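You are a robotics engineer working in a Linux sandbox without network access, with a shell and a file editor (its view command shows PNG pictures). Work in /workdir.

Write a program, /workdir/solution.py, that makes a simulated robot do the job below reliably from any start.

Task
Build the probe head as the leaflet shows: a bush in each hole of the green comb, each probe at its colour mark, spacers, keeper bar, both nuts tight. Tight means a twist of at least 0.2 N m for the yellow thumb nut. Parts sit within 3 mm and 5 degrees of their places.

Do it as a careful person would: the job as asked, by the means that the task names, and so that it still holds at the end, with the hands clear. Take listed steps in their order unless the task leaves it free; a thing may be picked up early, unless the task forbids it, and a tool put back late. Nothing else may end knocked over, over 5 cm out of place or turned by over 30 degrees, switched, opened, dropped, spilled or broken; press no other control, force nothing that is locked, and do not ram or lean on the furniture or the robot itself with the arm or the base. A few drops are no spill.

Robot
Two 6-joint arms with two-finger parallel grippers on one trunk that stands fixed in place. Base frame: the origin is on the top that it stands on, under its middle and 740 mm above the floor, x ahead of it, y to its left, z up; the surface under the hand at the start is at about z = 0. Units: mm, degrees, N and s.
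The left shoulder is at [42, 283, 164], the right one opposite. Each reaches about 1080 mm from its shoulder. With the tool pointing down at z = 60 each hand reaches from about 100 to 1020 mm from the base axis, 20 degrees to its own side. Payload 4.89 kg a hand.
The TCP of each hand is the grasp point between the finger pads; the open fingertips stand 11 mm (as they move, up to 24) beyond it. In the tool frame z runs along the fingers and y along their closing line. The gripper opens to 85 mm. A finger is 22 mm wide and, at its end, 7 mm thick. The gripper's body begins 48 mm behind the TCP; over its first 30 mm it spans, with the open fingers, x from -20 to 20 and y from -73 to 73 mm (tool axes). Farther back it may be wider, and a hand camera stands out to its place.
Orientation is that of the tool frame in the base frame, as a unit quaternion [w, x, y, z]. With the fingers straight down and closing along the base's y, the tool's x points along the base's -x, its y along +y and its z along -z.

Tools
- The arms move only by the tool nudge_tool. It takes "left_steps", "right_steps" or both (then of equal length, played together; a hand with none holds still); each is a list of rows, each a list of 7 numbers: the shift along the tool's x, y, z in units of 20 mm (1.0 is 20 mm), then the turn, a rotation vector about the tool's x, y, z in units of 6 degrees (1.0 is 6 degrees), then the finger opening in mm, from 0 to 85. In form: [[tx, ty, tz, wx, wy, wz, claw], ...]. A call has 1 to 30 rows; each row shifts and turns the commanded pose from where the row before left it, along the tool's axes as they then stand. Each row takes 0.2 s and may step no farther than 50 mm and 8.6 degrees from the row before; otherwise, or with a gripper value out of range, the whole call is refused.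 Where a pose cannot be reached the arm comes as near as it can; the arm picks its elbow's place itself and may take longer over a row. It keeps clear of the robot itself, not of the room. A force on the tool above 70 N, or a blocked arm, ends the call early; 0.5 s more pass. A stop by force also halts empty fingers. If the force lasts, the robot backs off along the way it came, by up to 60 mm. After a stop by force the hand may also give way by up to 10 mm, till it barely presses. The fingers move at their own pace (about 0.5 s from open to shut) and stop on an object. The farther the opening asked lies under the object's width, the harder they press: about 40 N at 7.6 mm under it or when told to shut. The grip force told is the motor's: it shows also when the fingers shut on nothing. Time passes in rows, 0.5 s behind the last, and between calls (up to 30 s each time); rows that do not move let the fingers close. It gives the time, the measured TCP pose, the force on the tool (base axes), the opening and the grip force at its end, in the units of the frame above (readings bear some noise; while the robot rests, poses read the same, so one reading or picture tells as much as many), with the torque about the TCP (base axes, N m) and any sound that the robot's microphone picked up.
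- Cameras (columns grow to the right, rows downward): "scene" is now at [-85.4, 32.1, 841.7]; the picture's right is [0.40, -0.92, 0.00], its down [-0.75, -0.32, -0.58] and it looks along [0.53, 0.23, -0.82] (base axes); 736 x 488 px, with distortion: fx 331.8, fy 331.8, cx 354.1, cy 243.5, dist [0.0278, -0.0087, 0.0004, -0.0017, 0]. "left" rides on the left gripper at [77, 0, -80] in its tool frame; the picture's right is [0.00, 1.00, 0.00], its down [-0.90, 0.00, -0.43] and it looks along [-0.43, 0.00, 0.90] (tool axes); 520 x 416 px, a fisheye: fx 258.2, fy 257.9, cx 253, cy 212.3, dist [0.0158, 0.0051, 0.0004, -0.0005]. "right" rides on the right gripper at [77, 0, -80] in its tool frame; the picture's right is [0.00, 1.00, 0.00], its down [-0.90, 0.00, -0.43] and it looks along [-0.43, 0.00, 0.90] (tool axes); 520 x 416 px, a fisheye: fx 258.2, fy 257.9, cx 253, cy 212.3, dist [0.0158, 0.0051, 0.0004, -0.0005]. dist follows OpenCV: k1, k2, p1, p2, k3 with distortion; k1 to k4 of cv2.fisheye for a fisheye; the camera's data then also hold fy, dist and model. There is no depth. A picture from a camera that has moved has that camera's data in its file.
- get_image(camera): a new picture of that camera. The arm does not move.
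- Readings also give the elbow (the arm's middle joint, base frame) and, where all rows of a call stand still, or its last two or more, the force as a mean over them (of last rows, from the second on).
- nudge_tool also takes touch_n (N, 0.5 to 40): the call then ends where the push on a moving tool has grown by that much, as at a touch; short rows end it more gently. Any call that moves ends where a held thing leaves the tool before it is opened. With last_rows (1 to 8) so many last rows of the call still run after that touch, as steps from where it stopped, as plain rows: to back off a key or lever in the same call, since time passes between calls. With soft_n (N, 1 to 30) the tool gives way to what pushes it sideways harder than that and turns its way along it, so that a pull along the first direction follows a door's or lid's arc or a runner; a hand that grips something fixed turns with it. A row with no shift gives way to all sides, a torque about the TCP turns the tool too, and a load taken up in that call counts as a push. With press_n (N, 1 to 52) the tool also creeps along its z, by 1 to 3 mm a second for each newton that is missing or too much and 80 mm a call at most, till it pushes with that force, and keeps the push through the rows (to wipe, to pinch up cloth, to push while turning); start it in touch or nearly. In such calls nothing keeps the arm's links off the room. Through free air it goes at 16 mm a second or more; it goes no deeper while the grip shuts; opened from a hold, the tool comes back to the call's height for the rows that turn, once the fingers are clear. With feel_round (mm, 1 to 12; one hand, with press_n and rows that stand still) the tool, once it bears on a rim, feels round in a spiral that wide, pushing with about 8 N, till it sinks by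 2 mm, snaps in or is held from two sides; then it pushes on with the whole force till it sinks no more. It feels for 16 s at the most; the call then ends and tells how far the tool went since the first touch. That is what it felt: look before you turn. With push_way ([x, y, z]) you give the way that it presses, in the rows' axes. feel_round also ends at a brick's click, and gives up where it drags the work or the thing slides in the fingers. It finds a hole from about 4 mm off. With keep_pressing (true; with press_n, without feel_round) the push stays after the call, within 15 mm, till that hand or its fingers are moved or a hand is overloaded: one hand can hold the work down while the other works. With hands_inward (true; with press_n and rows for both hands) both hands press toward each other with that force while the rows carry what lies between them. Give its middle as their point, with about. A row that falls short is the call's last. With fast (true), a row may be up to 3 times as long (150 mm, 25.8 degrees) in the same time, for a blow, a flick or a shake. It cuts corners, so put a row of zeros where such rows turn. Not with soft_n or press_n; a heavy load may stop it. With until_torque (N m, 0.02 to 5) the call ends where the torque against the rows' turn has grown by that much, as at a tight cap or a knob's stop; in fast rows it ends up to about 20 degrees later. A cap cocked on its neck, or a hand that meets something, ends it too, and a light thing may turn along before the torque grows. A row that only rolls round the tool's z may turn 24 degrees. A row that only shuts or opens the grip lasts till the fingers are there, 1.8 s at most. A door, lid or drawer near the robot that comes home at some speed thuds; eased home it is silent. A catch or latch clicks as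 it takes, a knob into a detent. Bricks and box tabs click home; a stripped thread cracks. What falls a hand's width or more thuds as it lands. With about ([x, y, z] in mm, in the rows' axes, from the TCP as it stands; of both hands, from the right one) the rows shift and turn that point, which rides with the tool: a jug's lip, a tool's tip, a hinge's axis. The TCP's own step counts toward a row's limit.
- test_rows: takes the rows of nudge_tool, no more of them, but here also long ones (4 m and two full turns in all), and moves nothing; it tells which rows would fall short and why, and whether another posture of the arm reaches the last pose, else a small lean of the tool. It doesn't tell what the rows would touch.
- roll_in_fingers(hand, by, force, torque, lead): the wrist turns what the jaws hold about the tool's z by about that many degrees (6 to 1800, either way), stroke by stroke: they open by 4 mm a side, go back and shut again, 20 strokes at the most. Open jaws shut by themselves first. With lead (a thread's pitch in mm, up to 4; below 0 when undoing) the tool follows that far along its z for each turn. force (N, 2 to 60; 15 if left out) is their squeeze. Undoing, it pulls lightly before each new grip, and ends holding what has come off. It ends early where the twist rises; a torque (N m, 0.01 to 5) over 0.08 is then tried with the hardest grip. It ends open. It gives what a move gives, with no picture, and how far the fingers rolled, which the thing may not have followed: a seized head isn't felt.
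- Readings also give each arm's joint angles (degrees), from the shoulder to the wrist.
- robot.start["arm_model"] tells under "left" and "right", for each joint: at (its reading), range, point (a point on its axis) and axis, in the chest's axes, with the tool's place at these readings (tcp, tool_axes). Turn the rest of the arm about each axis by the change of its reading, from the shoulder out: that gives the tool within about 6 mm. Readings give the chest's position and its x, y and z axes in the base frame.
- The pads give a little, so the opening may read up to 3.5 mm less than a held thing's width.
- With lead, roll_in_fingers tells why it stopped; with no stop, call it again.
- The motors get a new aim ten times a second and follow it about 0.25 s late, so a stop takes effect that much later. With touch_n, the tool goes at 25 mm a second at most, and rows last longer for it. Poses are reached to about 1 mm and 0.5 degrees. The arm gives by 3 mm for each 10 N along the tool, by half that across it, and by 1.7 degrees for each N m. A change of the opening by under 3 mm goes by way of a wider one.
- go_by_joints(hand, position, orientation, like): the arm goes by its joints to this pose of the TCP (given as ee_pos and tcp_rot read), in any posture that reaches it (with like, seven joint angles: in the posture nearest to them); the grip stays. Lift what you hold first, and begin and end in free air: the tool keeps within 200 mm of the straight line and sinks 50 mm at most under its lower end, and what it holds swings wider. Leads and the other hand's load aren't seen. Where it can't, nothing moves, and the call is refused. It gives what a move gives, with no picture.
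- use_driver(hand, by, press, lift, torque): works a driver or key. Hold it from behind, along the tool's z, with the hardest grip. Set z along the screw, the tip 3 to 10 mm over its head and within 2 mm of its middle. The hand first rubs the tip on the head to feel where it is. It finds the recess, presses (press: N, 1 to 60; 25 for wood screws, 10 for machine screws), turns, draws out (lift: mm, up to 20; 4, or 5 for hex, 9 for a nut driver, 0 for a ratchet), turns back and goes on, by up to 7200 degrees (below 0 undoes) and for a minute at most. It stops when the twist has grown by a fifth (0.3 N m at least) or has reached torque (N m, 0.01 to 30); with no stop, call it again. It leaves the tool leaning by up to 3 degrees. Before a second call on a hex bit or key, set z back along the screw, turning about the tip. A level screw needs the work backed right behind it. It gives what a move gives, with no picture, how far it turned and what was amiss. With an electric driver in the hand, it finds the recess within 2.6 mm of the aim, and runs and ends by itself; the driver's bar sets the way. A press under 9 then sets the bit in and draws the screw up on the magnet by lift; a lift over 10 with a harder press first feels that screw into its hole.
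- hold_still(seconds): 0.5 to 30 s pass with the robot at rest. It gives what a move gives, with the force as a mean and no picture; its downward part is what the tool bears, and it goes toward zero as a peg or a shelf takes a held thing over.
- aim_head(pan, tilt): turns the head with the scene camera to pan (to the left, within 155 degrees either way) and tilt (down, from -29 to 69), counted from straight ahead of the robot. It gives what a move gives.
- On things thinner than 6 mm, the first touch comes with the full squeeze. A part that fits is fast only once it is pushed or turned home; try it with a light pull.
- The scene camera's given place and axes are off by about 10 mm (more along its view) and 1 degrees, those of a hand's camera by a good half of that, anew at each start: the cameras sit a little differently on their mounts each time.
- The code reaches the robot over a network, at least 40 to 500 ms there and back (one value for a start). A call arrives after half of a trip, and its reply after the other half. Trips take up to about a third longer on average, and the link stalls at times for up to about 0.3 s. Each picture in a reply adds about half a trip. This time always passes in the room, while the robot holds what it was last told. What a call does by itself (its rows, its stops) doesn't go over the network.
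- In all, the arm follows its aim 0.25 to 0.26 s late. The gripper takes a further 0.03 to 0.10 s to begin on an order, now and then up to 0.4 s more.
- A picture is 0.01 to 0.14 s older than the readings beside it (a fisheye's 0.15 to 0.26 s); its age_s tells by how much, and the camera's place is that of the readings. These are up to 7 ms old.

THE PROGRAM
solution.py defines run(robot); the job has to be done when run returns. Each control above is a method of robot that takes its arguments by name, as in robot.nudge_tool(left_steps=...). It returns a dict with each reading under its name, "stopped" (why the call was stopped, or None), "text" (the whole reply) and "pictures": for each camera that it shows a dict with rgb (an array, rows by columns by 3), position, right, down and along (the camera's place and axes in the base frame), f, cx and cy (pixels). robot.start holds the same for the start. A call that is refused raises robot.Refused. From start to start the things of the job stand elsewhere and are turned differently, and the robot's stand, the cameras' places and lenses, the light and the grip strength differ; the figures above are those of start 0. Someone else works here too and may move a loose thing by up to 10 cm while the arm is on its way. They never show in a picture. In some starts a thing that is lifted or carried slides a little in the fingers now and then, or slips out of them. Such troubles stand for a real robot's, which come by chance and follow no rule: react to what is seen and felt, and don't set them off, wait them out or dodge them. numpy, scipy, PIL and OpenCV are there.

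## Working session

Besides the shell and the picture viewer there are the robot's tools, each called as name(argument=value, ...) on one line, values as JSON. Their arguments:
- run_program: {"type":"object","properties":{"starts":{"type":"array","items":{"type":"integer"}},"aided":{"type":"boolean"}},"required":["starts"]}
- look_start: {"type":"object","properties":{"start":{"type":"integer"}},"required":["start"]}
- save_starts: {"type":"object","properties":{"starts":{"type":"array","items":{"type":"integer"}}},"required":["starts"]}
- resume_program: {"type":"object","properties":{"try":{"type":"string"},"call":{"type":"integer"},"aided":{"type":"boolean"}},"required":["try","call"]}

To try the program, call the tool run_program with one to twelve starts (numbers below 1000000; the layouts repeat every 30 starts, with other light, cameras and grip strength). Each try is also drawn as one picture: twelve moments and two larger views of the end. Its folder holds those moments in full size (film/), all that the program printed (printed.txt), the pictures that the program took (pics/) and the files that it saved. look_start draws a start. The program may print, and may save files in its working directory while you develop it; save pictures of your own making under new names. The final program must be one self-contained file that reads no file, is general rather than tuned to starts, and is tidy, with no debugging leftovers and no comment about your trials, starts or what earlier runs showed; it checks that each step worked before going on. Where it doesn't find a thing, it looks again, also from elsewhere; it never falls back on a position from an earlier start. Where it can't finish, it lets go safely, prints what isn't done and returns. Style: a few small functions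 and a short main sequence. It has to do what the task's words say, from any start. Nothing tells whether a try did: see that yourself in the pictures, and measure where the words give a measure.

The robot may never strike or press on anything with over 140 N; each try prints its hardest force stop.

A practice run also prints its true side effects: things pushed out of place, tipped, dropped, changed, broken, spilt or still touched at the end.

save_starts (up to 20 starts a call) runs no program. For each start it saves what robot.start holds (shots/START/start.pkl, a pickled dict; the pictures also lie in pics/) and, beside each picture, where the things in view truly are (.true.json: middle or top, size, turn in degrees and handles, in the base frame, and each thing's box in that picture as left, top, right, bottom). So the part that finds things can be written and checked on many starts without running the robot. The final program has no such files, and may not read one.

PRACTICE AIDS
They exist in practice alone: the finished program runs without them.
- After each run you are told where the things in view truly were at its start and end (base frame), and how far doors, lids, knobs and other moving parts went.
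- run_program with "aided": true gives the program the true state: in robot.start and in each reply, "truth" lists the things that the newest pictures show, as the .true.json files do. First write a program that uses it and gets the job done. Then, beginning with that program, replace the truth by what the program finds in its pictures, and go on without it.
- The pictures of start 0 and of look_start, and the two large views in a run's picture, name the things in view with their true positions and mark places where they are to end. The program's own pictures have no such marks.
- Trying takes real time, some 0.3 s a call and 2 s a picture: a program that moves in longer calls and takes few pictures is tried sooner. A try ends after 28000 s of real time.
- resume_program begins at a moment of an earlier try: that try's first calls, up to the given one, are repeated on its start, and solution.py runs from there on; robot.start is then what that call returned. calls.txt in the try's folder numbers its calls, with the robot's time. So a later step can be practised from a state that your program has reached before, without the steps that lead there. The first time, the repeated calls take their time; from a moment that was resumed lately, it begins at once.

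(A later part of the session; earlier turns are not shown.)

```bash
cd /workdir/dev; cat p6_job.py
```

```text
# ---------------------------------------------------------------- the job

THREAD_LEAD, NUT_TORQUE = 1.25, 0.35


def is_home(part):
    """Whether a part on the comb is all the way down."""
    return (part.skin(20)[:, 2] - part.shape.skin(20)[:, 2]).max() < part.kind.seat + 3


class Job:
    """The steps of the work; one arm works at a time while the other is parked."""

    def __init__(self, robot):
        self.robot, self.bench = robot, Bench()
        self.left, self.right = Arm(robot, "left"), Arm(robot, "right")
        self.arm, self.origin, self.spot, self.sweeps = self.right, None, None, []
        self.built, self.tight, self.tried, self.has_surveyed = [], [], [], []

    def go(self, tools, over=TRAVEL_HEIGHT):
        """Moves over the first of the poses that the hand can get to and gives that pose; a mishap if there is none."""
        arm = self.arm
        for tool in itertools.islice(tools, 20):
            if targets := self.bench.route(arm, [tool], arm.opening or arm.width, arm.held):
                arm.move(*targets[:-2], raised(tool, min(over, targets[-2][2, 3] - tool[2, 3])))
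                return tool
        raise Mishap(f"the {arm.name} hand finds no clear way")

    def draw_back(self, by):
        """Lifts the hand off its work, as far as the arm reaches and its elbow has room."""
        arm = self.arm
        tools = [raised(arm.pose, lift) for lift in np.linspace(np.clip(TRAVEL_HEIGHT - arm.pose[2, 3], 0, by), 0, 9)]
        tool = max(tools, key=lambda tool: min(45, *self.bench.elbow_room(arm, tool)))
        arm.play(arm.rows(arm.path([arm.pose, tool], 12)) + arm.rest(2))

    def view_from(self, tools):
        """A picture from the first of the poses that can be reached, in a list; none if there is no such pose."""
        arm = self.arm
        if not arm.held and arm.opening < 85:
            self.draw_back(60)
            arm.opening = 85
        targets = self.bench.route_to_any(arm, tools)
        if not targets:
            return []
        arm.move(*targets)
        view = arm.look()
        return [view.mask(arm.held.at(view.tool @ arm.held.pose)) if arm.held else view]

    def view_over(self, point, turn=0, heights=(190,)):
        """A picture with the fingers close over a point, in a list."""
        return self.view_from(tool_pose((*point[:2], z), self.arm.heading(point) + turn + more, pitch)
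                              for z in heights for pitch in (0, -20) for more in (0, 30, -30))

    def parking_route(self, arm):
        places = ((560, 152), (430, 110), (400, 65)) if arm is self.left else ((360, 3), (350, 12), (400, 20))
        points = [arm.base + radius * along(angle) for radius, angle in places]
        return self.bench.route_to_any(arm, [tool_pose((*point, 310), arm.heading(point)) for point in points])

    def park(self, arm):
        if not arm.parked:
            targets = self.parking_route(arm)
            if not targets:
                raise Mishap(f"the {arm.name} arm cannot get out of the way")
            arm.move(*targets)
            arm.parked = True

    def use(self, arm):
        """Parks the other arm, and measures this one's camera against the comb if that is still to do."""
        self.park(self.left if arm is self.right else self.right)
        self.arm, views = arm, []
        for spread in (0, 20, -20) if arm.grey is None else ():
            x, y = self.bench.comb.pose[:2, 3]
            for turn, pitch in ((-70, 0), (-25, 15), (0, -35), (30, -10), (70, 0)):
                yaw = arm.heading(np.array([x, y])) + turn + spread
                views += self.view_from(tool_pose((x, y, 165), yaw + more, pitch * share)
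                                        for share in (1, 0.5, -1) for more in (0, 25, -25))
            comb = calibrate(arm, self.bench.comb, views)
            if comb:
                arm.grey = np.median(np.vstack([view.image[view.open == 1] for view in views]), axis=0)
                self.bench.comb, self.comb_views = comb, views
                return
            self.find_comb(views[-5:])
        if arm.grey is None:
            raise GiveUp(f"the {arm.name} camera cannot make out the comb")

    def find_comb(self, views):
        """Brings the comb's pose up to date from the views; tells whether they show it."""
        old = self.bench.comb
        comb = follow(old, views, LEVEL, square(5)) if old and views else None
        if views and not (comb and comb.score > 0.3):
            comb = find_flat(old.shape if old else COMB, views, WITHIN_REACH)
            if comb and old and comb.pose[:, 0] @ old.pose[:, 0] < 0:
                comb = fit(comb.at(comb.pose @ flat(0, 0, 180)), views, LEVEL)
        self.bench.comb = comb or old
        return bool(comb)

    def overview(self):
        """Finds the comb and the probe rack, and chooses the arm that starts."""
        bench = self.bench
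        for x, y, yaw in ((330, 20, 100), (320, -140, 20), (300, 80, 60), (260, -20, 130), (250, -220, 40), (340, -60, -30)):
            views = self.view_from(tool_pose((x, y, z), yaw, 10) for z in (280, 240))
            if views and not bench.comb:
                self.find_comb(views)
            if views and not bench.racks and (rack := find_flat(PROBE_RACK, views, WITHIN_REACH)):
                bench.racks[PROBE_RACK] = rack
            if bench.comb and bench.racks:
                break
        else:
            raise GiveUp(f"the {'probe rack' if bench.comb else 'comb'} is nowhere to be seen")
        self.park(self.right)
        over_comb = tool_pose((*bench.comb.pose[:2, 3], 165), self.left.heading(bench.comb.pose[:3, 3]))
        self.use(self.left if bench.route(self.left, [over_comb]) or not self.parking_route(self.left) else self.right)
        rack = bench.racks[PROBE_RACK]
        if views := self.view_from(camera_over(self.arm, rack.middle, 285)):
            bench.racks[PROBE_RACK] = find_flat(PROBE_RACK, views, WITHIN_REACH) or rack

    def read_leaflet(self):
        """The parts and their places along the comb in the leaflet's order, each probe at the mark of its colour."""
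        comb = self.bench.comb
        for pose in (comb.pose, comb.pose @ flat(0, 0, 180)):
            red = [colour(apply(pose, border(x, MARK_Y, COMB_TOP, 4, 2.5)[:, :3]), self.comb_views)[0] > 0.25 for x in HOLES]
            if sum(red) == 3:
                self.bench.comb = fit(comb.at(pose), self.comb_views, LEVEL)
                wrong = [(BLACK_PROBE if is_red else RED_PROBE, x) for is_red, x in zip(red, HOLES)]
                return [(kind, x) for kind in PLACES for x in PLACES[kind] if (kind, x) not in wrong]
        raise GiveUp("the colour marks cannot be read")

    def survey(self, area, kinds, floors=FLOORS[:2], turn=0):
        """Looks an area over for parts of these kinds that rest at these heights."""
        bench, views = self.bench, []
        corner, size = np.array(area[0]), np.subtract(area[1], area[0])
        columns, rows = ((np.arange(count) + 0.5) / count for count in np.ceil(size / (200, 175)))
        for index, row in enumerate(rows[::self.arm.side]):
            for column in columns[::1 if index % 2 else -1]:
                views += self.view_from(camera_over(self.arm, corner + size * (column, row), 285, turn))
        if not views:
            return
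        self.find_comb(views)
        for shape in RACKED:
            if shape not in bench.racks or inside(bench.racks[shape].middle, area):
                rack = find_flat(shape, views, area)
                bench.racks.update({shape: rack} if rack else {})
        seated = [kind.seated(rack.pose @ flat(x, y, 0, shape.solids[0, 3] - kind.shank))
                  for shape, rack in bench.racks.items() for kind in RACKED[shape] for x, y in SOCKETS]
        bench.parts = [part for part in bench.parts if not (part.kind in kinds and inside(part.middle, area))]
        if BAR in kinds and (bar := find_bar(views, area, bench.comb)):
            bench.parts = [bar] + [part for part in bench.parts if part.kind is not BAR]
        fixtures = [thing for thing in bench.things if thing.kind in (None, BAR)]
        found = find_parts(Survey(views, *area), seated, kinds, fixtures, floors)
        bench.parts += [part for part in found if inside(part.middle, area) and stands_apart(part, bench.parts)]

    def make_room(self):
        """Carries the comb a little way if it stands too near an arm's base to be worked on."""
        bench, arm = self.bench, self.arm
        for _ in range(5):
            if bench.suits(bench.comb.pose, self.left, self.right, 8):
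                return
            self.survey(bench.comb.pose[:2, 3] + ((-170, -260), (230, 260)), (BUSH, SPACER, NUT, BAR))
            start = bench.comb.pose
            tools = sorted((tool_pose((*start[:2, 3], 64), bearing(start[:, 0]) + turn, pitch) for turn in (0, 180)
                            for pitch in (0, -15, -30)), key=arm.effort)
            ways = ((tool, goal @ inv(start) @ tool) for goal in bench.comb_places(self.left, self.right) for tool in tools)
            way = first(ways, lambda way: bench.is_clear(arm, way[0], 66) and bench.route(arm, way, 66), 60)
            if way:
                self.carry_comb(*way)

    def carry_comb(self, tool, goal):
        arm, comb = self.arm, self.bench.comb
        arm.opening = 66
        self.go([tool], 50)
        if not self.find_comb([arm.look()]) or norm((self.bench.comb.pose - comb.pose)[:3, 3]) > 5:
            return
        if arm.feel(tool, 5, 6):
            arm.grip(0)
            if 40 < arm.width < 47:
                arm.move(raised(tool, 16), pace=4)
                if arm.play(arm.rows(arm.path([arm.pose, raised(goal, arm.pose[2, 3] - tool[2, 3])], 10))):
                    arm.feel(raised(goal, 2), 3, 15)
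                while arm.load > 8 and arm.pose[2, 3] > tool[2, 3] - 6:
                    arm.move(raised(arm.pose, -3), pace=1)
                self.bench.comb = comb.at(flat(*arm.pose[:2, 3], bearing((arm.pose @ inv(tool) @ comb.pose)[:, 0])))
            arm.grip(66)
        self.draw_back(100)
        self.find_comb([arm.look()])

    def look_closely(self, part, views):
        """The part as the views show it now; a mishap if it is not there."""
        seen = fit_loose(part, views, square(10))
        if not is_real(seen, views):
            raise Mishap(f"the {part.kind.name} is not where it was seen")
        return seen

    def pick(self, grasp):
        arm, name = self.arm, grasp.part.kind.name
        self.bench.tried_tools.append(grasp.tool)
        arm.opening = grasp.opening
        self.go([grasp.tool], 40)
        views = [arm.look()]
        grasp.follow(self.look_closely(grasp.part, views))
        if norm((grasp.tool - arm.pose)[:2, 3]) > 1.5:
            arm.move(raised(grasp.tool, 30))
        if not arm.feel(grasp.tool, 5) and arm.pose[2, 3] > grasp.tool[2, 3] + 1.5:
            raise Mishap(f"the fingers met something beside the {name}")
        grasp.follow(self.look_closely(grasp.part, views + [arm.look()]))
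        if norm((grasp.tool - arm.pose)[:3, 3]) > 0.6:
            arm.feel(grasp.tool, 2)
        held, self.origin = grasp.held(arm.pose), grasp.part.pose
        arm.grip(0)
        if not 0.85 * grasp.width - 1 < arm.width < grasp.width + 2.5:
            arm.grip(grasp.opening)
            raise Mishap(f"the fingers did not close on the {name}")
        arm.held = held
        self.draw_back(held.kind.shank + 10)

    def look_at_held(self):
        """Brings the held part's pose up to date; gives the view."""
        arm, view = self.arm, self.arm.look()
        held = follow_held(arm.held.at(view.tool @ arm.held.pose), view)
        arm.held = held.at(inv(view.tool) @ held.pose, held.score)
        return view.mask(held)

    def put_down(self, goals):
        """Sets the held part down at the first of the goals that it can be brought to."""
        bench, arm, part = self.bench, self.arm, self.arm.held
        goal = self.go(tool for goal in goals
                       for tool in itertools.islice(bench.placings(arm, part, goal, arm.width + 8, False), 4)) @ part.pose
        self.look_at_held()
        if arm.feel(raised(goal @ inv(arm.held.pose), 4), 6):
            arm.feel(raised(arm.pose, -8), 1, 2)
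        arm.grip(arm.width + ROOM)
        self.draw_back(30)
        bench.parts.append(part.at(goal, 0.9))

    def put_away(self):
        """Frees the hand; a probe, which cannot stand, goes back to where it came from if it can."""
        part = self.arm.held.at(self.arm.pose @ self.arm.held.pose)
        places = [pose for rest in part.kind.rests for pose in self.bench.open_places(self.arm, part, rest)]
        self.put_down([self.origin] + places if part.kind.shape is PROBE else places + [self.origin])

    def arms_tried(self, part):
        return [arm for arm, place in self.tried if norm(part.middle - place) < 8]

    def best_bet(self, kind, arms):
        """The most promising part of a kind and the arm to take it, after the measure of that promise; or None."""
        def promise(part, arm):
            tries = len(self.arms_tried(part)) + self.arms_tried(part).count(arm)
            is_in_the_way = self.bench.comb.gap(part.middle[None])[0] < 15 and part.middle[2] > COMB_TOP
            return part.score - kind.least_score + 0.3 * is_in_the_way - 0.05 * tries - 0.04 * arms.index(arm)

        bets = [(promise(part, arm), part, arm) for part in self.bench.parts if part.kind is kind
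                for arm in arms if arm.reach(part.middle) < 950]
        return max(bets, key=lambda bet: bet[0], default=None)

    def start_with(self, arm):
        """Gets an arm ready; the first time, it looks over its own side of the bench."""
        self.use(arm)
        if arm not in self.has_surveyed:
            in_front = self.bench.area(SIDES[arm.name]).clip((0, -np.inf))
            self.survey(in_front, (BUSH, BAR) if arm is self.left else (SPACER, NUT))
            self.has_surveyed.append(arm)

    def find(self, kind):
        """Settles on a part and an arm; looks round the spot of a mishap first, and all over while no part is promising."""
        arms = (self.left, self.right) if kind in (BUSH, BAR) else (self.right, self.left)
        if self.spot is not None:
            area, self.spot = self.bench.area_round(self.spot), None
            self.survey(area, (kind,), FLOORS)
        if arms[0] not in self.has_surveyed:
            self.start_with(arms[0])
        while not ((bet := self.best_bet(kind, arms)) and bet[0] > -0.06) and self.sweeps:
            turn, index = self.sweeps.pop(0)
            self.start_with(arms[index])
            self.survey(self.bench.area(WIDER_SIDES[self.arm.name]), (kind,), FLOORS, turn)
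        if not bet:
            raise GiveUp(f"no {kind.name} is in sight")
        self.start_with(bet[2])
        return bet[1]

    def examine(self, part):
        """The part after a second look from near by, if its way of resting is in doubt."""
        if part.kind is NUT:
            return self.examine_nut(part)
        views = [] if part.is_upright else self.view_from(camera_over(self.arm, part.middle, 200))
        return self.look_closely(part, views) if views else part

    def examine_nut(self, nut):
        """The nut as it shows from close above, and from its end as well if that leaves a doubt."""
        views, turn, heights = [], 0, nut.middle[2] + (60, 90, 120)
        for _ in range(2):
            views += self.view_over(nut.middle, turn, heights)
            seen = fit_any_way(nut, views) if views else nut
            if seen.score > 0.62:
                break
            turn = wrap(2 * (bearing(seen.pose[:, 2]) - self.arm.heading(seen.middle))) / 2
        return self.look_closely(seen, views) if views else nut

    def fetch(self, part, seat):
        """Takes a part up in a grip that will do for its seat; where there is none, puts it down better instead."""
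        bench, arm = self.bench, self.arm
        bench.parts = [other for other in bench.parts if other is not part]
        self.tried.append((arm, part.middle))
        part = self.examine(part)
        may_move = self.arms_tried(part).count(arm) > 1 or not part.is_upright
        grasp, goal = bench.plan(arm, part, seat, may_move) or (None, None)
        if not grasp:
            bench.parts.append(part)
            raise Mishap(f"the {arm.name} hand cannot get at the {part.kind.name}")
        self.pick(grasp)
        if goal is not seat:
            self.put_down([goal])

    def aim(self, seat, height):
        """Steers the held part's foot by sight to this height, over its seat (given in the comb's frame)."""
        arm = self.arm
        for _ in range(6):
            if not self.find_comb([self.look_at_held()]) and not self.find_comb(self.view_over(self.bench.comb.middle)):
                raise Mishap("the comb is not where it was seen")
            tool = raised(self.bench.comb.pose @ seat, height - seat[2, 3]) @ inv(arm.held.pose)
            error = apply(tool, arm.held.skin(20)) - apply(arm.pose, arm.held.skin(20))
            miss, drop = norm(error[:, :2], axis=1).max(), abs(error[:, 2].mean())
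            if miss > 4:
                self.go([tool])
            elif (miss > 0.3 or drop > 3) and not arm.feel(tool, 4) and arm.foot > height + 3:
                self.draw_back(15)
                raise Mishap(f"something is in the way of the {arm.held.kind.name}")
            if miss < 1 and drop < 3:
                return

    def insert(self, x):
        """Brings the held part into or onto its seat and lets go of it."""
        bench, arm, kind = self.bench, self.arm, self.arm.held.kind
        tool = self.go(bench.placings(arm, arm.held, bench.comb.pose @ flat(x, 0, 0, kind.seat), arm.width + ROOM, True))
        seat = flat(x, 0, bearing((inv(bench.comb.pose) @ tool @ arm.held.pose)[:, 0]), kind.seat)
        self.aim(seat, kind.mouth + 5)
        if kind is NUT and abs(arm.held.pose[0, 2]) > 0.12:
            raise Mishap("the nut has turned in the fingers")
        if not self.sink(kind):
            self.draw_back(kind.mouth + 10 - arm.foot)
            raise Mishap(f"the {kind.name} did not go in")
        if kind is NUT:
            self.screw_down(x, arm.foot - kind.seat)
        arm.grip(arm.width + ROOM if arm.held else arm.opening)

    def sink(self, kind):
        """Lowers the held part from over its seat, feeling round if it catches; tells whether it can be let go."""
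        arm, deep_enough = self.arm, kind.mouth - 11
        if arm.lower(kind.mouth - 6, 1.5, 3):
            arm.lower(kind.seat + 0.3, 4, 5)
        if arm.foot > deep_enough:
            is_caught = arm.feel_round()
            if kind is NUT:
                return is_caught and kind.seat - 2 < arm.foot < kind.mouth + 1.5
            arm.lower(kind.seat + 0.3, 4, 5)
        return arm.foot < deep_enough

    def screw_down(self, x, height):
        """Turns the nut between the fingers, which stands this high over its seat, until it is tight."""
        arm = self.arm
        arm.held, arm.opening, lowest = None, NUT.width + ROOM, arm.pose[2, 3] - height - 2
        for _ in range(4):
            turn = np.clip(360 * (arm.pose[2, 3] - lowest) / THREAD_LEAD, 90, 1800)
            reply = arm.read(self.robot.roll_in_fingers(hand=arm.name, by=turn, lead=THREAD_LEAD, torque=NUT_TORQUE))
            if reply["stopped"]:
                self.tight += [x] * ("rose to the torque" in reply["stopped"])
                return

    def screw_again(self, x, height):
        """Goes back to a nut on its stud that is not home and tight; one that has jammed is first turned back."""
        arm, nut = self.arm, self.bench.comb.pose @ flat(x, 0, 0, NUT.seat + height)
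        tool = tool_pose(nut[:3, 3], arm.heading(nut[:3, 3])) @ frame((0, 0, -NUT.grip - pinch(0, 6)[2]))
        arm.opening = NUT.width + ROOM
        self.go([tool], 20)
        if not arm.feel(tool, 4):
            raise Mishap("the fingers met something beside the nut")
        if x in self.tight:
            self.tight.remove(x)
            arm.read(self.robot.roll_in_fingers(hand=arm.name, by=-540, lead=-THREAD_LEAD, force=40))
        self.screw_down(x, height + arm.pose[2, 3] - tool[2, 3])

    def inspect(self, kind, x):
        """Draws the hand back and gives the part of this kind that shows at the place x; None if there is none."""
        arm, views, rises = self.arm, [], np.outer(np.arange(-2, kind.mouth - kind.seat + 2, 0.5), (0, 0, 1))
        self.draw_back(35)
        for turn in (None, 70, -70):
            seat = self.bench.comb.pose @ flat(x, 0, 0, kind.seat)
            if turn:
                views += self.view_over(seat[:3, 3], turn)
            elif norm((arm.pose - seat)[:2, 3]) < 80:
                views.append(arm.look())
            if views and self.find_comb(views):
                seat, tilts = self.bench.comb.pose @ flat(x, 0, 0, kind.seat), (0, -4, 4) if kind is BAR else (0,)
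                part = follow(kind.seated(seat), views, (0.5, 0.5, 1, 0.3, 0.3, 0), rises, np.outer(tilts, (0, 1, 0)), seat)
                is_there = part.score > kind.least_score and has_its_colours(part, views)
                if is_there and (is_home(part) or turn == -70):
                    return part

    def add(self, kind, x):
        """Fits one part of this kind at the place x along the comb, looking afresh after each mishap."""
        bench, misses, is_empty = self.bench, 0, True
        self.spot, self.sweeps = None, list(itertools.product((0, 50, -50), (0, 1)))
        for _ in range(30):
            try:
                if self.arm.held and misses > 1:
                    self.put_away()
                there = None if self.arm.held or is_empty else self.inspect(kind, x)
                if there and is_home(there) and (kind is not NUT or x in self.tight):
                    self.built.append((kind, x))
                    bench.comb.shape = bench.comb.shape.plus(kind.head, x, kind.seat)
                    return
                seat = bench.comb.pose @ flat(x, 0, 0, kind.seat)
                if there and kind is NUT:
                    self.screw_again(x, there.pose[2, 3] - kind.seat)
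                elif not self.arm.held:
                    misses = 0
                    self.fetch(there or self.find(kind), seat)
                is_empty = not (there or self.arm.held)
                if self.arm.held:
                    self.spot = seat[:2, 3]
                    self.insert(x)
            except Mishap as mishap:
                print(f"Trying again: {mishap}.")
                self.spot, misses, is_empty = self.arm.pose[:2, 3], misses + 1, False
        raise GiveUp(f"the {kind.name} could not be fitted")

    def leave(self):
        """Sets down what is still held and draws both hands clear."""
        arm = self.arm
        with contextlib.suppress(Mishap, self.robot.Refused):
            if arm.held:
                self.put_away()
        with contextlib.suppress(Mishap, self.robot.Refused):
            if arm.held:
                arm.lower(0, 4, 3)
                arm.grip(arm.width + ROOM)
        for arm in (self.arm, self.left, self.right):
            with contextlib.suppress(Mishap, self.robot.Refused):
                self.park(arm)


def run(robot):
    job, steps = Job(robot), []
    try:
        job.overview()
        steps = job.read_leaflet()
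        job.make_room()
        for kind, x in steps:
            job.add(kind, x)
        print("The probe head is built.")
    except (GiveUp, Mishap, robot.Refused) as trouble:
        missing = ", ".join(kind.name for kind, _ in steps[len(job.built):]) or "all parts"
        print(f"Not done: {trouble}. Still to be fitted: {missing}.")
    job.leave()
```

```bash
cd /workdir/dev; cat tail.py off.py pr.sh; cat /tmp/u7.py; cat /tmp/t36.py
```

```text
# ================================================================ development wrapper
import pickle as _pickle, time as _time, traceback as _tb
np.set_printoptions(precision=1, suppress=True, linewidth=200)
_LOG = []; TAG = []; SPY = [None]; STEPS = []; _EV = []
class _Spy:
    def __init__(s, robot):
        s._r = robot; s.start = robot.start; s.Refused = robot.Refused; s.n = 0; s.t = 0
        _LOG.append(('start', {}, s.strip(robot.start)))
    def strip(s, rep):
        out = dict(rep)
        if out.get('pictures'):
            out['pictures'] = {k: {**v, 'rgb': cv2.imencode('.png', v['rgb'])[1]} for k, v in out['pictures'].items()}
        return out
    def __getattr__(s, name):
        def call(**kw):
            rep = getattr(s._r, name)(**kw); s.n += 1; s.t = rep.get('time', s.t)
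            _LOG.append((name, dict(kw, tag='/'.join(TAG)), s.strip(rep)))
            known = ('time', 'left_', 'right_', 'chest', 'head pan', 'left joints', 'right joints', 'hardest press', 'stops so')
            more = ' | '.join(l for l in rep['text'].split('\n') if not l.startswith(known))
            a = kw.get('hand') or ('left' if 'left_steps' in kw else 'right')
            if name == 'test_rows' and 'fall short' in more and TAG[-1:] != ['survey']: print('   #%d test %s: %s' % (s.n, TAG[-1:], more[:150]))
            if name not in ('get_image', 'test_rows') and (more or norm(rep[a + '_force']) > 5):
                more = more.replace("the force on the tool changed by as much as was asked; the commanded pose now lies on the row's line, as far along as the tool got", 'TOUCH')
                print('   #%d %.0fs' % (s.n, s.t), TAG[-1:], name[:5], 'z %.1f' % rep[a + '_ee_pos'][2], np.array(rep[a + '_force']), more[:400])
            return rep
        return call
def dbg(*a): print('#%d %.0fs' % (SPY[0].n, SPY[0].t), *a)
def _p(t):
    if t is None: return 'None'
    return '%s%s t%.0f s%.2f' % (t.kind.name + ' ' if t.kind else '', t.pose[:3, 3], np.degrees(np.arccos(np.clip(t.pose[2, 2], -1, 1))), t.score)
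def _t(T): return '%s yaw %.0f p %.1f l %.1f' % (T[:3, 3], wrap(attitude(T)[0]), *attitude(T)[1:])
def _h(h): return 'held %s r %s s%.2f' % (h.pose[:3, 3], Rotation.from_matrix(inv(frame(turn=(0, 180, 0)))[:3, :3] @ h.pose[:3, :3]).as_rotvec(degrees=True), h.score)
def _state(job):
    b = job.bench; d = lambda t: t and (t.kind.name if t.kind else None, t.pose.copy(), t.score)
    return dict(comb=d(b.comb), parts=[d(p) for p in b.parts], racks={'probe' if k is PROBE_RACK else 'bush': d(v) for k, v in b.racks.items()},
                built=[(k.name, x) for k, x in job.built], tight=list(job.tight), surveyed=[a.name for a in job.has_surveyed], steps=[(k.name, x) for k, x in STEPS], arm=job.arm.name,
                arms={a.name: (a.mount, a.level, a.grey, d(a.held), a.opening, a.parked) for a in (job.left, job.right)})
def _trace(name, before=None, after=None):
    f = getattr(Job, name)
    def g(self, *a, **k):
        TAG.append(name); t = _time.process_time(); _EV.append((SPY[0].n, name, 'in', _state(self)))
        try:
            if before: dbg(name, before(self, *a, **k))
            r = f(self, *a, **k)
            if after: dbg(name, after(self, r, *a, **k), '(%.0f cpu)' % (_time.process_time() - t) if _time.process_time() - t > 5 else '')
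            return r
        finally: TAG.pop(); _EV.append((SPY[0].n, name, 'out', _state(self)))
    setattr(Job, name, g)
_trace('overview', None, lambda s, r: (s.arm.name, _p(s.bench.comb), round(bearing(s.bench.comb.pose[:, 0])), _p(s.bench.racks.get(PROBE_RACK))))
_trace('use'); _trace('park')
_trace('survey', None, lambda s, r, *a: ' '.join('%s%s%d(%d,%d)' % (p.kind.name[:2], '' if p.is_upright else 'T%d_' % np.degrees(np.arccos(p.pose[2, 2])), 100 * p.score, *p.middle[:2]) for p in s.bench.parts if p.kind in a[1] or not a[2:] and p.kind in (RED_PROBE, BLACK_PROBE) and SPACER in a[1]))
_trace('carry_comb', lambda s, a, b: (_t(a), _t(b)), lambda s, r, *a: (_p(s.bench.comb), round(bearing(s.bench.comb.pose[:, 0]))))
_trace('add', lambda s, k, x: '=========== %s %d' % (k.name, x))
_trace('look_closely', None, lambda s, r, p, v: 'd %s s%.2f' % ((r.pose - p.pose)[:3, 3], r.score))
_trace('pick', lambda s, g: (s.arm.name, _p(g.part), _t(g.tool)), lambda s, r, g: (_h(s.arm.held), s.arm.width))
_trace('look_at_held', None, lambda s, r: _h(s.arm.held))
_trace('aim', None, lambda s, r, *a: (_t(s.arm.pose), _p(s.bench.comb)))
_trace('put_down', lambda s, g: (len(g), g[0][:3, 3], round(g[0][2, 2], 1))); _trace('insert'); _trace('screw_down', None, lambda s, r, *a: (_t(s.arm.pose), s.tight)); _trace('screw_again', lambda s, *a: a); _trace('fetch'); _trace('examine', None, lambda s, r, p: (_p(p), _p(r)) if r is not p else '')
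_trace('inspect', None, lambda s, r, *a: _p(r))
_rl = Job.read_leaflet
def _steps(s):
    steps = _rl(s); STEPS[:] = ONLY(s, steps) if 'ONLY' in globals() else steps
    return list(STEPS)
Job.read_leaflet = _steps
def _restore(robot):
    """Dev only: the job as it stood in an earlier try."""
    import base64, zlib
    model, st = _pickle.loads(zlib.decompress(base64.b64decode(STATE))); robot.start = dict(robot.start, arm_model=model); _LOG[0][2]['arm_model'] = model
    K = {k.name: k for k in PLACES}; job = Job(robot); b = job.bench; sh = COMB
    for k, x in st['built']: sh = sh.plus(K[k].head, x, K[k].seat); job.built.append((K[k], x))
    R = {'probe': PROBE_RACK, 'bush': BUSH_RACK}
    b.comb = Thing(sh, st['comb'][1]); b.racks = {R[k]: Thing(R[k], v[1]) for k, v in st['racks'].items()}
    b.parts = [Thing(K[k].shape, p, K[k], sc) for k, p, sc in st['parts']]
    for a in (job.left, job.right):
        a.mount, a.level, a.grey, h, a.opening, a.parked = st['arms'][a.name]; a.read(robot.start); a.held = h and Thing(K[h[0]].shape, h[1], K[h[0]])
    job.arm = getattr(job, st['arm']); job.has_surveyed = [getattr(job, n) for n in st.get('surveyed', ('left', 'right'))]
    job.tight = st.get('tight', []); STEPS[:] = [(K[k], x) for k, x in st.get('steps', ()) if (k, x) not in st['built']]
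    return job
_run = run
def run(robot):
    SPY[0] = _Spy(robot); t = _time.process_time()
    try: RESUME(_restore(SPY[0])) if 'STATE' in globals() else _run(SPY[0])
    except Exception: print(_tb.format_exc())
    finally:
        _pickle.dump(_LOG, open('log.pkl', 'wb')); _pickle.dump(_EV, open('events.pkl', 'wb'))
        dbg('cpu %.0f' % (_time.process_time() - t)); print('.' * 1900)
import pickle,time,sys,glob
for f in sorted(glob.glob('/workdir/dev/p[0-9]_*.py')): exec(compile(open(f).read(),f,'exec'))
np.set_printoptions(precision=2,suppress=True,linewidth=200)
def load(run):
    log=pickle.load(open(f'/workdir/runs/{run}/log.pkl','rb'))
    class R: start=log[0][2]
    arms={n:Arm(R,n) for n in('left','right')}; views=[]
    for i,(name,kw,rep) in enumerate(log):
        if 'left_ee_pos' in rep:
            for a in arms.values(): a.read(rep)
        if name=='get_image':
            a=arms[kw['camera']]; p=dict(rep['pictures'][a.name]); p['rgb']=cv2.imdecode(p['rgb'],1)
            v=View(p,a); v.tag=kw['tag']; v.truth=rep.get('truth'); v.rgb=p['rgb']; v.n=i; v.width=a.width; views.append(v)
    return arms,views,log
def draw(v,things=(),sc=2,box=None,mask=False,dots=True):
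    im=cv2.resize(v.rgb[...,::-1],None,fx=sc,fy=sc,interpolation=cv2.INTER_CUBIC)
    if mask: im[cv2.resize(v.open,None,fx=sc,fy=sc)<0.5,2]=160
    for t in things:
        for u in v.project(v.outline(t)[0]): cv2.circle(im,tuple(np.clip(np.round((u+.5)*sc-.5),-9999,9999).astype(int)),1 if sc>2.5 else 0,(255,0,255),-1)
    if box is not None:
        c=((v.project(np.array([box[0]],float))[0]+.5)*sc).astype(int); h=int(box[1]*sc); im=cv2.getRectSubPix(im,(2*h,2*h),(float(c[0]),float(c[1])))
    return im[::-1,::-1].copy()
def mont(ims,cols,out='/tmp/a.png',labels=None):
    ims=list(ims)
    for im,l in zip(ims,labels or []): cv2.putText(im,str(l),(3,12),0,0.42,(0,255,255),1)
    while len(ims)%cols: ims.append(np.zeros_like(ims[0]))
    cv2.imwrite(out,np.vstack([np.hstack(ims[i:i+cols]) for i in range(0,len(ims),cols)]))
def loadc(s,run='007'):
    arms,views,log=load(f'{run}_start{s}'); M=pickle.load(open('/workdir/dev/mounts.pkl','rb'))
    for n in arms:
        if (s,n) in M: arms[n].mount,arms[n].level=M[s,n]
    for v in views: v.mask()
    for a in arms.values():
        vs=[v for v in views if v.tag=='calib' and v.arm is a]
        if vs: a.grey=np.median(np.vstack([v.image[v.open==1] for v in vs]),axis=0)
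    return arms,views,log
def tcomb(truth):
    tr=[t for t in truth if 'comb' in t['name']]
    return Thing(COMB,flat(*tr[0]['centre'][:2],tr[0]['yaw'])) if tr else None

SH={"bush":BUSH,"red contact":RED_PROBE,"black contact":BLACK_PROBE,"spacer":SPACER,"nut":NUT}
def tparts(truth):
    out=[]
    for t in truth:
        k=[k for k in SH if k in t['name'] and 'comb' not in t['name'] and 'board' not in t['name']]
        if k: out.append((SH[k[0]],np.array(t['centre'],float),t['yaw'],t['tilt'],t['name']))
    return out
def at(kind,mid,yaw=0,tilt=0):
    sh=kind.shape; return Thing(sh,flat(mid[0],mid[1],yaw,mid[2])@frame(turn=(0,tilt,0))@frame((0,0,-sh.solids[:,3].max()/2)),kind)
def ortho(vs,z,x0,x1,y0,y1,sc=1.0,grid=50,origin=(0,0)):
    X,Y=np.meshgrid(np.arange(x1,x0,-1/sc),np.arange(y1,y0,-1/sc),indexing='ij'); P=np.dstack([X+origin[0],Y+origin[1],X*0+z]); tot=0;W=1e-9
    for v in vs:
        uv=v.project(P).astype(np.float32); w=(cv2.remap(v.open,uv,None,1)*unit(v.pose[:3,3]-P)[...,2].clip(0)**4)[...,None]
        tot=tot+cv2.remap(v.rgb[...,::-1].copy(),uv,None,cv2.INTER_CUBIC)*w; W=W+w
    im=(tot/W).astype(np.uint8)
    for x in range(int(np.ceil(x0/grid))*grid,int(x1),grid):
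        r=int((x1-x)*sc); im[r:r+1,::4]=(0,255,255); cv2.putText(im,str(x),(0,r),0,0.4,(0,255,255))
    for y in range(int(np.ceil(y0/grid))*grid,int(y1),grid):
        r=int((y1-y)*sc); im[::4,r:r+1]=(0,255,255); cv2.putText(im,str(y),(r,10),0,0.4,(0,255,255))
    return im
KINDS={k.name:k for k in PLACES}
class Run:
    def __init__(s,run):
        s.log=pickle.load(open(f'/workdir/runs/{run}/log.pkl','rb')); s.ev=pickle.load(open(f'/workdir/runs/{run}/events.pkl','rb'))
        class R: start=s.log[0][2]
        s.R=R; s.pics=[i for i,l in enumerate(s.log) if l[0]=='get_image']
    def state(s,n,before=False):
        if before: return [e for e in s.ev if e[0]<n][-1][3]
        return next((e for e in s.ev if e[0]>=n),s.ev[-1])[3]
    def view(s,n):
        name,kw,rep=s.log[n]; a=Arm(s.R,kw['camera']); a.mount,a.level,a.grey=s.ev[-1][3]['arms'][a.name][:3]
        a.read(next(l[2] for l in s.log[n::-1] if 'left_ee_pos' in l[2]))
        p=dict(rep['pictures'][a.name]); p['rgb']=cv2.imdecode(p['rgb'],1); v=View(p,a); v.rgb=p['rgb']; v.n=n; v.tag=kw['tag']; v.truth=rep.get('truth'); v.width=a.width
        return v
    def comb(s,n):
        st=s.state(n); sh=COMB
        for k,x in s.state(n,True)['built']: sh=sh.plus(KINDS[k].head,x,KINDS[k].seat)
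        return Thing(sh,st['comb'][1])
    def held(s,v,before=False):
        h=s.state(v.n,before)['arms'][v.arm.name][3]
        return h and Thing(KINDS[h[0]].shape,v.tool@h[1],KINDS[h[0]])
    def tagged(s,end,a=0,b=1e9): return [n for n in s.pics if s.log[n][1]['tag'].endswith(end) and a<=n<=b]
def shots(s):
    out={}
    for f in glob.glob(f'/workdir/shots/{s}/pics/*.true.json'):
        import json; d=json.load(open(f))
        for t in (d if isinstance(d,list) else d.get('things',d)): out[t['name'],tuple(t['centre'])]=t
    return list(out.values())
class Mock:
    Refused=RuntimeError
    def __init__(s,start): s.start=start; s.tests=0
    def test_rows(s,**k): s.tests+=1; return {'text':'ok'}
def rebuild(r,n,before=True):
    st=r.state(n,before) if isinstance(n,int) else n; job=Job(Mock(r.R.start)); b=job.bench; sh=COMB
    for k,x in st['built']: sh=sh.plus(KINDS[k].head,x,KINDS[k].seat); job.built.append((KINDS[k],x))
    b.comb=Thing(sh,st['comb'][1]); b.racks={(PROBE_RACK if k=='probe' else BUSH_RACK):Thing(PROBE_RACK if k=='probe' else BUSH_RACK,v[1]) for k,v in st['racks'].items()}
    b.parts=[Thing(KINDS[k].shape,p,KINDS[k],sc) for k,p,sc in st['parts']]
    rep=next(l[2] for l in r.log[n::-1] if 'left_ee_pos' in l[2])
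    for a in (job.left,job.right):
        a.mount,a.level,a.grey,h,a.opening,a.parked=st['arms'][a.name]; a.read(rep); a.held=h and Thing(KINDS[h[0]].shape,h[1],KINDS[h[0]])
    job.arm=getattr(job,st['arm']); job.has_surveyed=[job.left,job.right]; return job
def nearest_views(r,c,count,a=0,b=1e9):
    got=[]
    for n in [n for n in r.pics if a<=n<=b]:
        p=list(r.log[n][2]['pictures'].values())[0]; d=unit(c-p['position'])
        got.append((-(d@p['along'])+norm(c-p['position'])/1000,n))
    return [n for _,n in sorted(got)[:count]]
def truth_near(r,c,a=0,b=10**9):
    out=[]
    for i,l in list(enumerate(r.log))[a:b]:
        for t in l[2].get('truth') or []:
            if norm(np.array(t['centre'])-c)<15:
                k=(t['name'],tuple(t['centre']),t['yaw'],t['tilt'])
                if not out or out[-1][1]!=k: out.append((i,k))
    return out
def P(p): return '%s%d(%d,%d,%d t%d)'%(p.kind.name[:2],100*p.score,*p.middle,np.degrees(np.arccos(np.clip(p.pose[2,2],-1,1))))
def T(t): return '%s yaw %.0f p %.0f l %.0f'%(t[:3,3].round(),wrap(attitude(t)[0]),*attitude(t)[1:])
def why(b,arm,tool,opening,held=None):
    hand,hs=apply(raised(tool,2),hand_skin(round(opening))),arm.joints(tool)[0]; out=[]
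    nm=lambda t:t.kind.name if t.kind else 'comb' if t is b.comb else 'mast' if t is MAST else 'prack' if t.shape is PROBE_RACK else 'brack'
    if hand[:,2].min()<3.4: out.append('floor')
    for t in b.things:
        if t.gap(hand).min()<3.4: out.append(('hand',nm(t),hand[t.gap(hand).argmin()].round().tolist()))
        if t.gap(hs).min()<64: out.append(('housing',nm(t),int(t.gap(hs).argmin())))
        if held and t.gap(apply(tool,held.skin(20))).min()<5: out.append(('held',nm(t)))
    sh=arm.shoulder(tool); studs=apply(b.comb.pose,np.array([(x,0,160) for x in STUDS]))
    if sh.gap(studs).min()<10: out.append('shoulder-comb')
    if held and sh.gap(apply(tool,held.skin(20))).min()<10: out.append('shoulder-held')
    if arm.effort(tool)==np.inf: out.append('effort')
    if sh.gap(hand).min()<2.2: out.append('shoulder-hand')
    return out
#!/bin/bash
# pr.sh run pattern
grep -v '^ *$' $1/printed.txt | grep -v '^\.\.\.\.' | sed -e 's/  */ /g' -e 's/np.float64//g' -e 's/ hand would fall short: row[ ,0-9]*//' | cut -c1-${2:-170}
exec(open('/workdir/dev/off.py').read())
r=Run('017_start28'); c=np.array([485,464,14.])
job=rebuild(r,189); b=job.bench
fixtures=[t for t in b.things if t.kind in (None,BAR)]
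def report(tag,p,vs):
    print(tag,P(p),p.pose[:3,3].round(1),'col',has_its_colours(p,vs),colour(apply(p.pose, ring(0,0,33,8.4)[:,:3]),vs),'round',shows_all_round(p,vs),'gap',min(f.gap(p.skin(5)).min() for f in fixtures).round(1))
st=r.state(45); old=[Thing(BUSH.shape,p,BUSH,s) for k,p,s in st['parts'] if k=='bush' and norm(p[:3,3]-c)<40][0]
vs=[r.view(170)]
report('examine',fit_loose(old,vs,square(10)),vs)
for a,z in ((177,189),(189,222),(298,334)):
    vs=[r.view(n) for n in r.pics if a<n<=z]; vs=[v for v in vs if v.sees(c)]
    sv=Survey(vs,c[:2]-60,c[:2]+60)
    for floor in (0,8):
        for g in sv.peaks(BUSH.lying(floor),300)[:4]:
            print(a,floor,P(g),bearing(g.pose[:,2]).round(),rests_on(g,fixtures,floor),score(g,vs).round(2),end=' '); report('->',fit_loose(g,vs),vs)
    free=fit(old,vs,(5,5,5,0,10,10),(6,4,3,2,2),flat(0,0,bearing(old.pose[:,2]))); report('free',free,vs)
v=[r.view(170)]; report('free seen from 170',fit(free,v,(1,1,1,0,1,1)),v)
exec(open('/workdir/dev/off.py').read())
import os,sys
rng=np.random.default_rng(int(sys.argv[1]))
def park_pose(job,arm):
    places = ((560, 152), (430, 110), (400, 65)) if arm is job.left else ((360, 3), (350, 12), (400, 20))
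    points = [arm.base + radius * along(angle) for radius, angle in places]
    return next(t for t in [tool_pose((*point, 310), arm.heading(point)) for point in points] if job.bench.is_clear(arm,t,85))
tot=stuck=0; cases=[]
for run in sorted(glob.glob('/workdir/runs/015_*')):
    run=os.path.basename(run); r=Run(run); n=[e[0] for e in r.ev if e[1]=='add'][14]
    job=rebuild(r,n+1); b=job.bench
    for arm in (job.right,job.right,job.left):
        home=park_pose(job,arm); k=0; arm.held=None; arm.opening=85
        while k<12:
            pos=(rng.uniform(-50,480),rng.uniform(-400,300) if arm is job.right else rng.uniform(-200,700),rng.uniform(28,120))
            tool=tool_pose(pos,rng.uniform(-180,180),rng.uniform(-70,45)); arm.pose=home
            if not b.is_clear(arm,tool,35) or not b.route(arm,[tool],35): continue
            k+=1; arm.pose=tool
            for step in range(4):
                tools=[raised(arm.pose,lift) for lift in np.linspace(np.clip(185-arm.pose[2,3],0,35+25*step),0,9)]
                arm.pose=max(tools,key=lambda t:min(45,*b.elbow_room(arm,t))); tot+=1
                if not job.parking_route(arm):
                    stuck+=1; print(run,arm.name,step,T(arm.pose),why(b,arm,arm.pose,85),b.elbow_room(arm,arm.pose).round(),flush=True); cases.append((run,n+1,arm.name,arm.pose))
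print(tot,stuck); pickle.dump(cases,open(f'/tmp/stuck{sys.argv[1]}.pkl','wb'))
```

```bash
cd /workdir; for s in 66 71 20 21 22 23 24 25 26 27 28 29; do echo "== $s"; dev/pr.sh runs/017_start$s 150 | grep -E "Trying again|Not done|built|cpu [0-9]" | sort | uniq -c | sort -rn | head -12; done
```

```text
== 66
      3 Trying again: the right hand cannot get at the nut.
      1 Trying again: the right hand cannot get at the keeper bar.
      1 Trying again: the nut is not where it was seen.
      1 Trying again: the left hand was stopped on its way.
      1 Trying again: the left hand cannot get at the nut.
      1 Trying again: the left hand cannot get at the keeper bar.
      1 Trying again: the keeper bar slipped out of the fingers.
      1 The probe head is built.
      1 #879 1463s cpu 202
== 71
      1 Trying again: the right hand cannot get at the spacer.
      1 Trying again: the left hand cannot get at the spacer.
      1 The probe head is built.
      1 #635 1272s cpu 114
== 20
      2 Trying again: the fingers did not close on the keeper bar.
      1 Trying again: the bush slipped out of the fingers.
      1 The probe head is built.
      1 #648 1232s cpu 91
== 21
      2 Trying again: the right hand cannot get at the nut.
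      1 Trying again: the left hand was stopped on its way.
      1 The probe head is built.
      1 #587 1322s cpu 94
== 22
      2 Trying again: the bush is not where it was seen.
      1 Trying again: the spacer slipped out of the fingers.
      1 The probe head is built.
      1 #695 1447s cpu 145
== 23
      1 Trying again: the right hand cannot get at the nut.
      1 Trying again: the left hand cannot get at the nut.
      1 Trying again: the keeper bar is not where it was seen.
      1 The probe head is built.
      1 #730 1583s cpu 144
== 24
     33 Trying again: the left arm cannot get out of the way.
      8 Trying again: the left hand cannot get at the bush.
      1 Trying again: the bush is not where it was seen.
      1 Not done: the red probe could not be fitted. Still to be fitted: red probe, red probe, red probe, black probe, black probe, black probe, spacer, space
      1 #892 2216s cpu 1681
== 25
      2 Trying again: something is in the way of the black probe.
      1 Trying again: the red probe slipped out of the fingers.
      1 Trying again: the black probe is not where it was seen.
      1 Not done: no black probe is in sight. Still to be fitted: black probe, spacer, spacer, keeper bar, nut, nut.
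      1 #674 1191s cpu 278
== 26
      1 Trying again: the nut did not go in.
      1 The probe head is built.
      1 #567 1148s cpu 97
== 27
      1 The probe head is built.
      1 #541 1189s cpu 66
== 28
      1 Trying again: the bush is not where it was seen.
      1 Not done: no bush is in sight. Still to be fitted: bush, red probe, red probe, red probe, black probe, black probe, black probe, spacer, spacer, keepe
      1 #438 747s cpu 246
== 29
      1 The probe head is built.
      1 #617 1201s cpu 70
```

```bash
cd /workdir; dev/pr.sh runs/017_start25 200 | grep -v "test \[" | awk '/black probe/{f=1} f' | head -70
```

```text
#335 528s add =========== black probe -54
#338 541s examine 
#340 541s pick ('right', 'black probe [427.6 -64.3 10.9] t0 s0.64', '[427.6 -64.3 80.9] yaw 23 p 0.0 l 0.0')
#343 546s look_closely d [ 0.4 0.1 -0.1] s0.58 
#346 550s look_closely d [ 0.1 0.1 -0.3] s0.58 
#349 555s pick ('held [ 0.2 0. 69.1] r [0. 0.1 0. ] s0.00', 16.8) 
#352 559s look_at_held held [ 0.2 -0.2 69.1] r [-0.5 0.1 -0. ] s0.38 
#354 563s look_at_held held [ 0.2 0. 69.2] r [-0.1 0.1 -0. ] s0.41 
#355 564s aim ('[344.2 168.9 139.9] yaw 10 p 0.2 l 0.4', '[289.8 160.2 0. ] t0 s0.69') 
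#360 572s inspect black probe [343.8 169.7 22. ] t0 s0.53 
#360 572s add =========== black probe 18
#360 572s examine 
#362 572s pick ('right', 'black probe [ 427.6 -124.4 10.2] t0 s0.61', '[ 427.6 -124.4 80.2] yaw 23 p 0.0 l 0.0')
#365 577s look_closely d [ 0.5 0.2 -0.1] s0.60 
#367 580s look_closely d [ 0.2 0.1 -0.3] s0.60 
#370 585s pick ('held [ 0.3 0. 70.1] r [ 0. -0.1 0. ] s0.00', 9.0) 
#373 590s look_at_held held [22. -0.4 66.6] r [-0.1 23.9 0.1] s0.34 
#376 592s look_at_held held [21.9 -1. 66.3] r [-0.5 23.9 0.2] s0.31 
 #377 594s ['aim'] nudge z 185.7 [-0.2 -0.2 -1. ] stopped in row 2 (right hand): TOUCH
Trying again: something is in the way of the black probe.
#381 597s look_at_held held [22.9 -1.4 73.2] r [-0.4 23.9 0.2] s0.22 
 #382 598s ['aim'] nudge z 185.4 [-1.1 -0.5 0.4] stopped in row 2 (right hand): TOUCH
Trying again: something is in the way of the black probe.
#383 599s put_down (13, array([ 428.2, -124.1, 9.8]), (1.0))
#386 604s look_at_held held [21.9 -1.2 73.2] r [-0.9 23.9 0.3] s0.15 
 #387 609s ['put_down'] nudge z 92.4 [-0.3 0.5 -0.8] stopped in row 17 (right hand): TOUCH
#397 626s inspect None 
#409 638s survey bl90(428,-124) bl54(427,-4) (16 cpu)
#411 659s examine 
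#413 659s pick ('left', 'black probe [ 428.2 -124.1 9.8] t0 s0.90', '[ 428.2 -124.1 79.8] yaw -40 p 0.0 l 0.0')
Trying again: the black probe is not where it was seen.
#425 688s inspect None 
#437 700s survey bl65(426,-5) (13 cpu)
#440 726s examine 
#442 726s pick ('right', 'black probe [426.9 -5.2 10. ] t0 s0.66', '[426.9 -5.2 80. ] yaw 41 p 0.0 l 0.0')
#445 731s look_closely d [ 0.3 0.6 -0.1] s0.60 
#447 734s look_closely d [ 0.2 0.2 -0.3] s0.60 
#450 739s pick ('held [ 0.5 0. 70.1] r [0. 0.3 0. ] s0.00', 16.8) 
#453 742s look_at_held held [ 0.5 0.3 69.9] r [-0.1 0.3 0. ] s0.40 
#455 746s look_at_held held [ 0.5 0. 69.6] r [-0.6 0.3 0. ] s0.35 
#456 748s aim ('[273.2 155.6 140.2] yaw 10 p 0.5 l 0.6', '[289.8 160.2 0. ] t0 s0.61') 
#461 756s inspect black probe [272.8 156.7 21. ] t0 s0.52 
#461 756s add =========== black probe 90
#495 792s survey (27 cpu)
#532 864s survey (30 cpu)
#567 937s survey (29 cpu)
#600 1008s survey (31 cpu)
#635 1080s survey (28 cpu)
#671 1156s survey (29 cpu)
Not done: no black probe is in sight. Still to be fitted: black probe, spacer, spacer, keeper bar, nut, nut.
#674 1191s cpu 278
```

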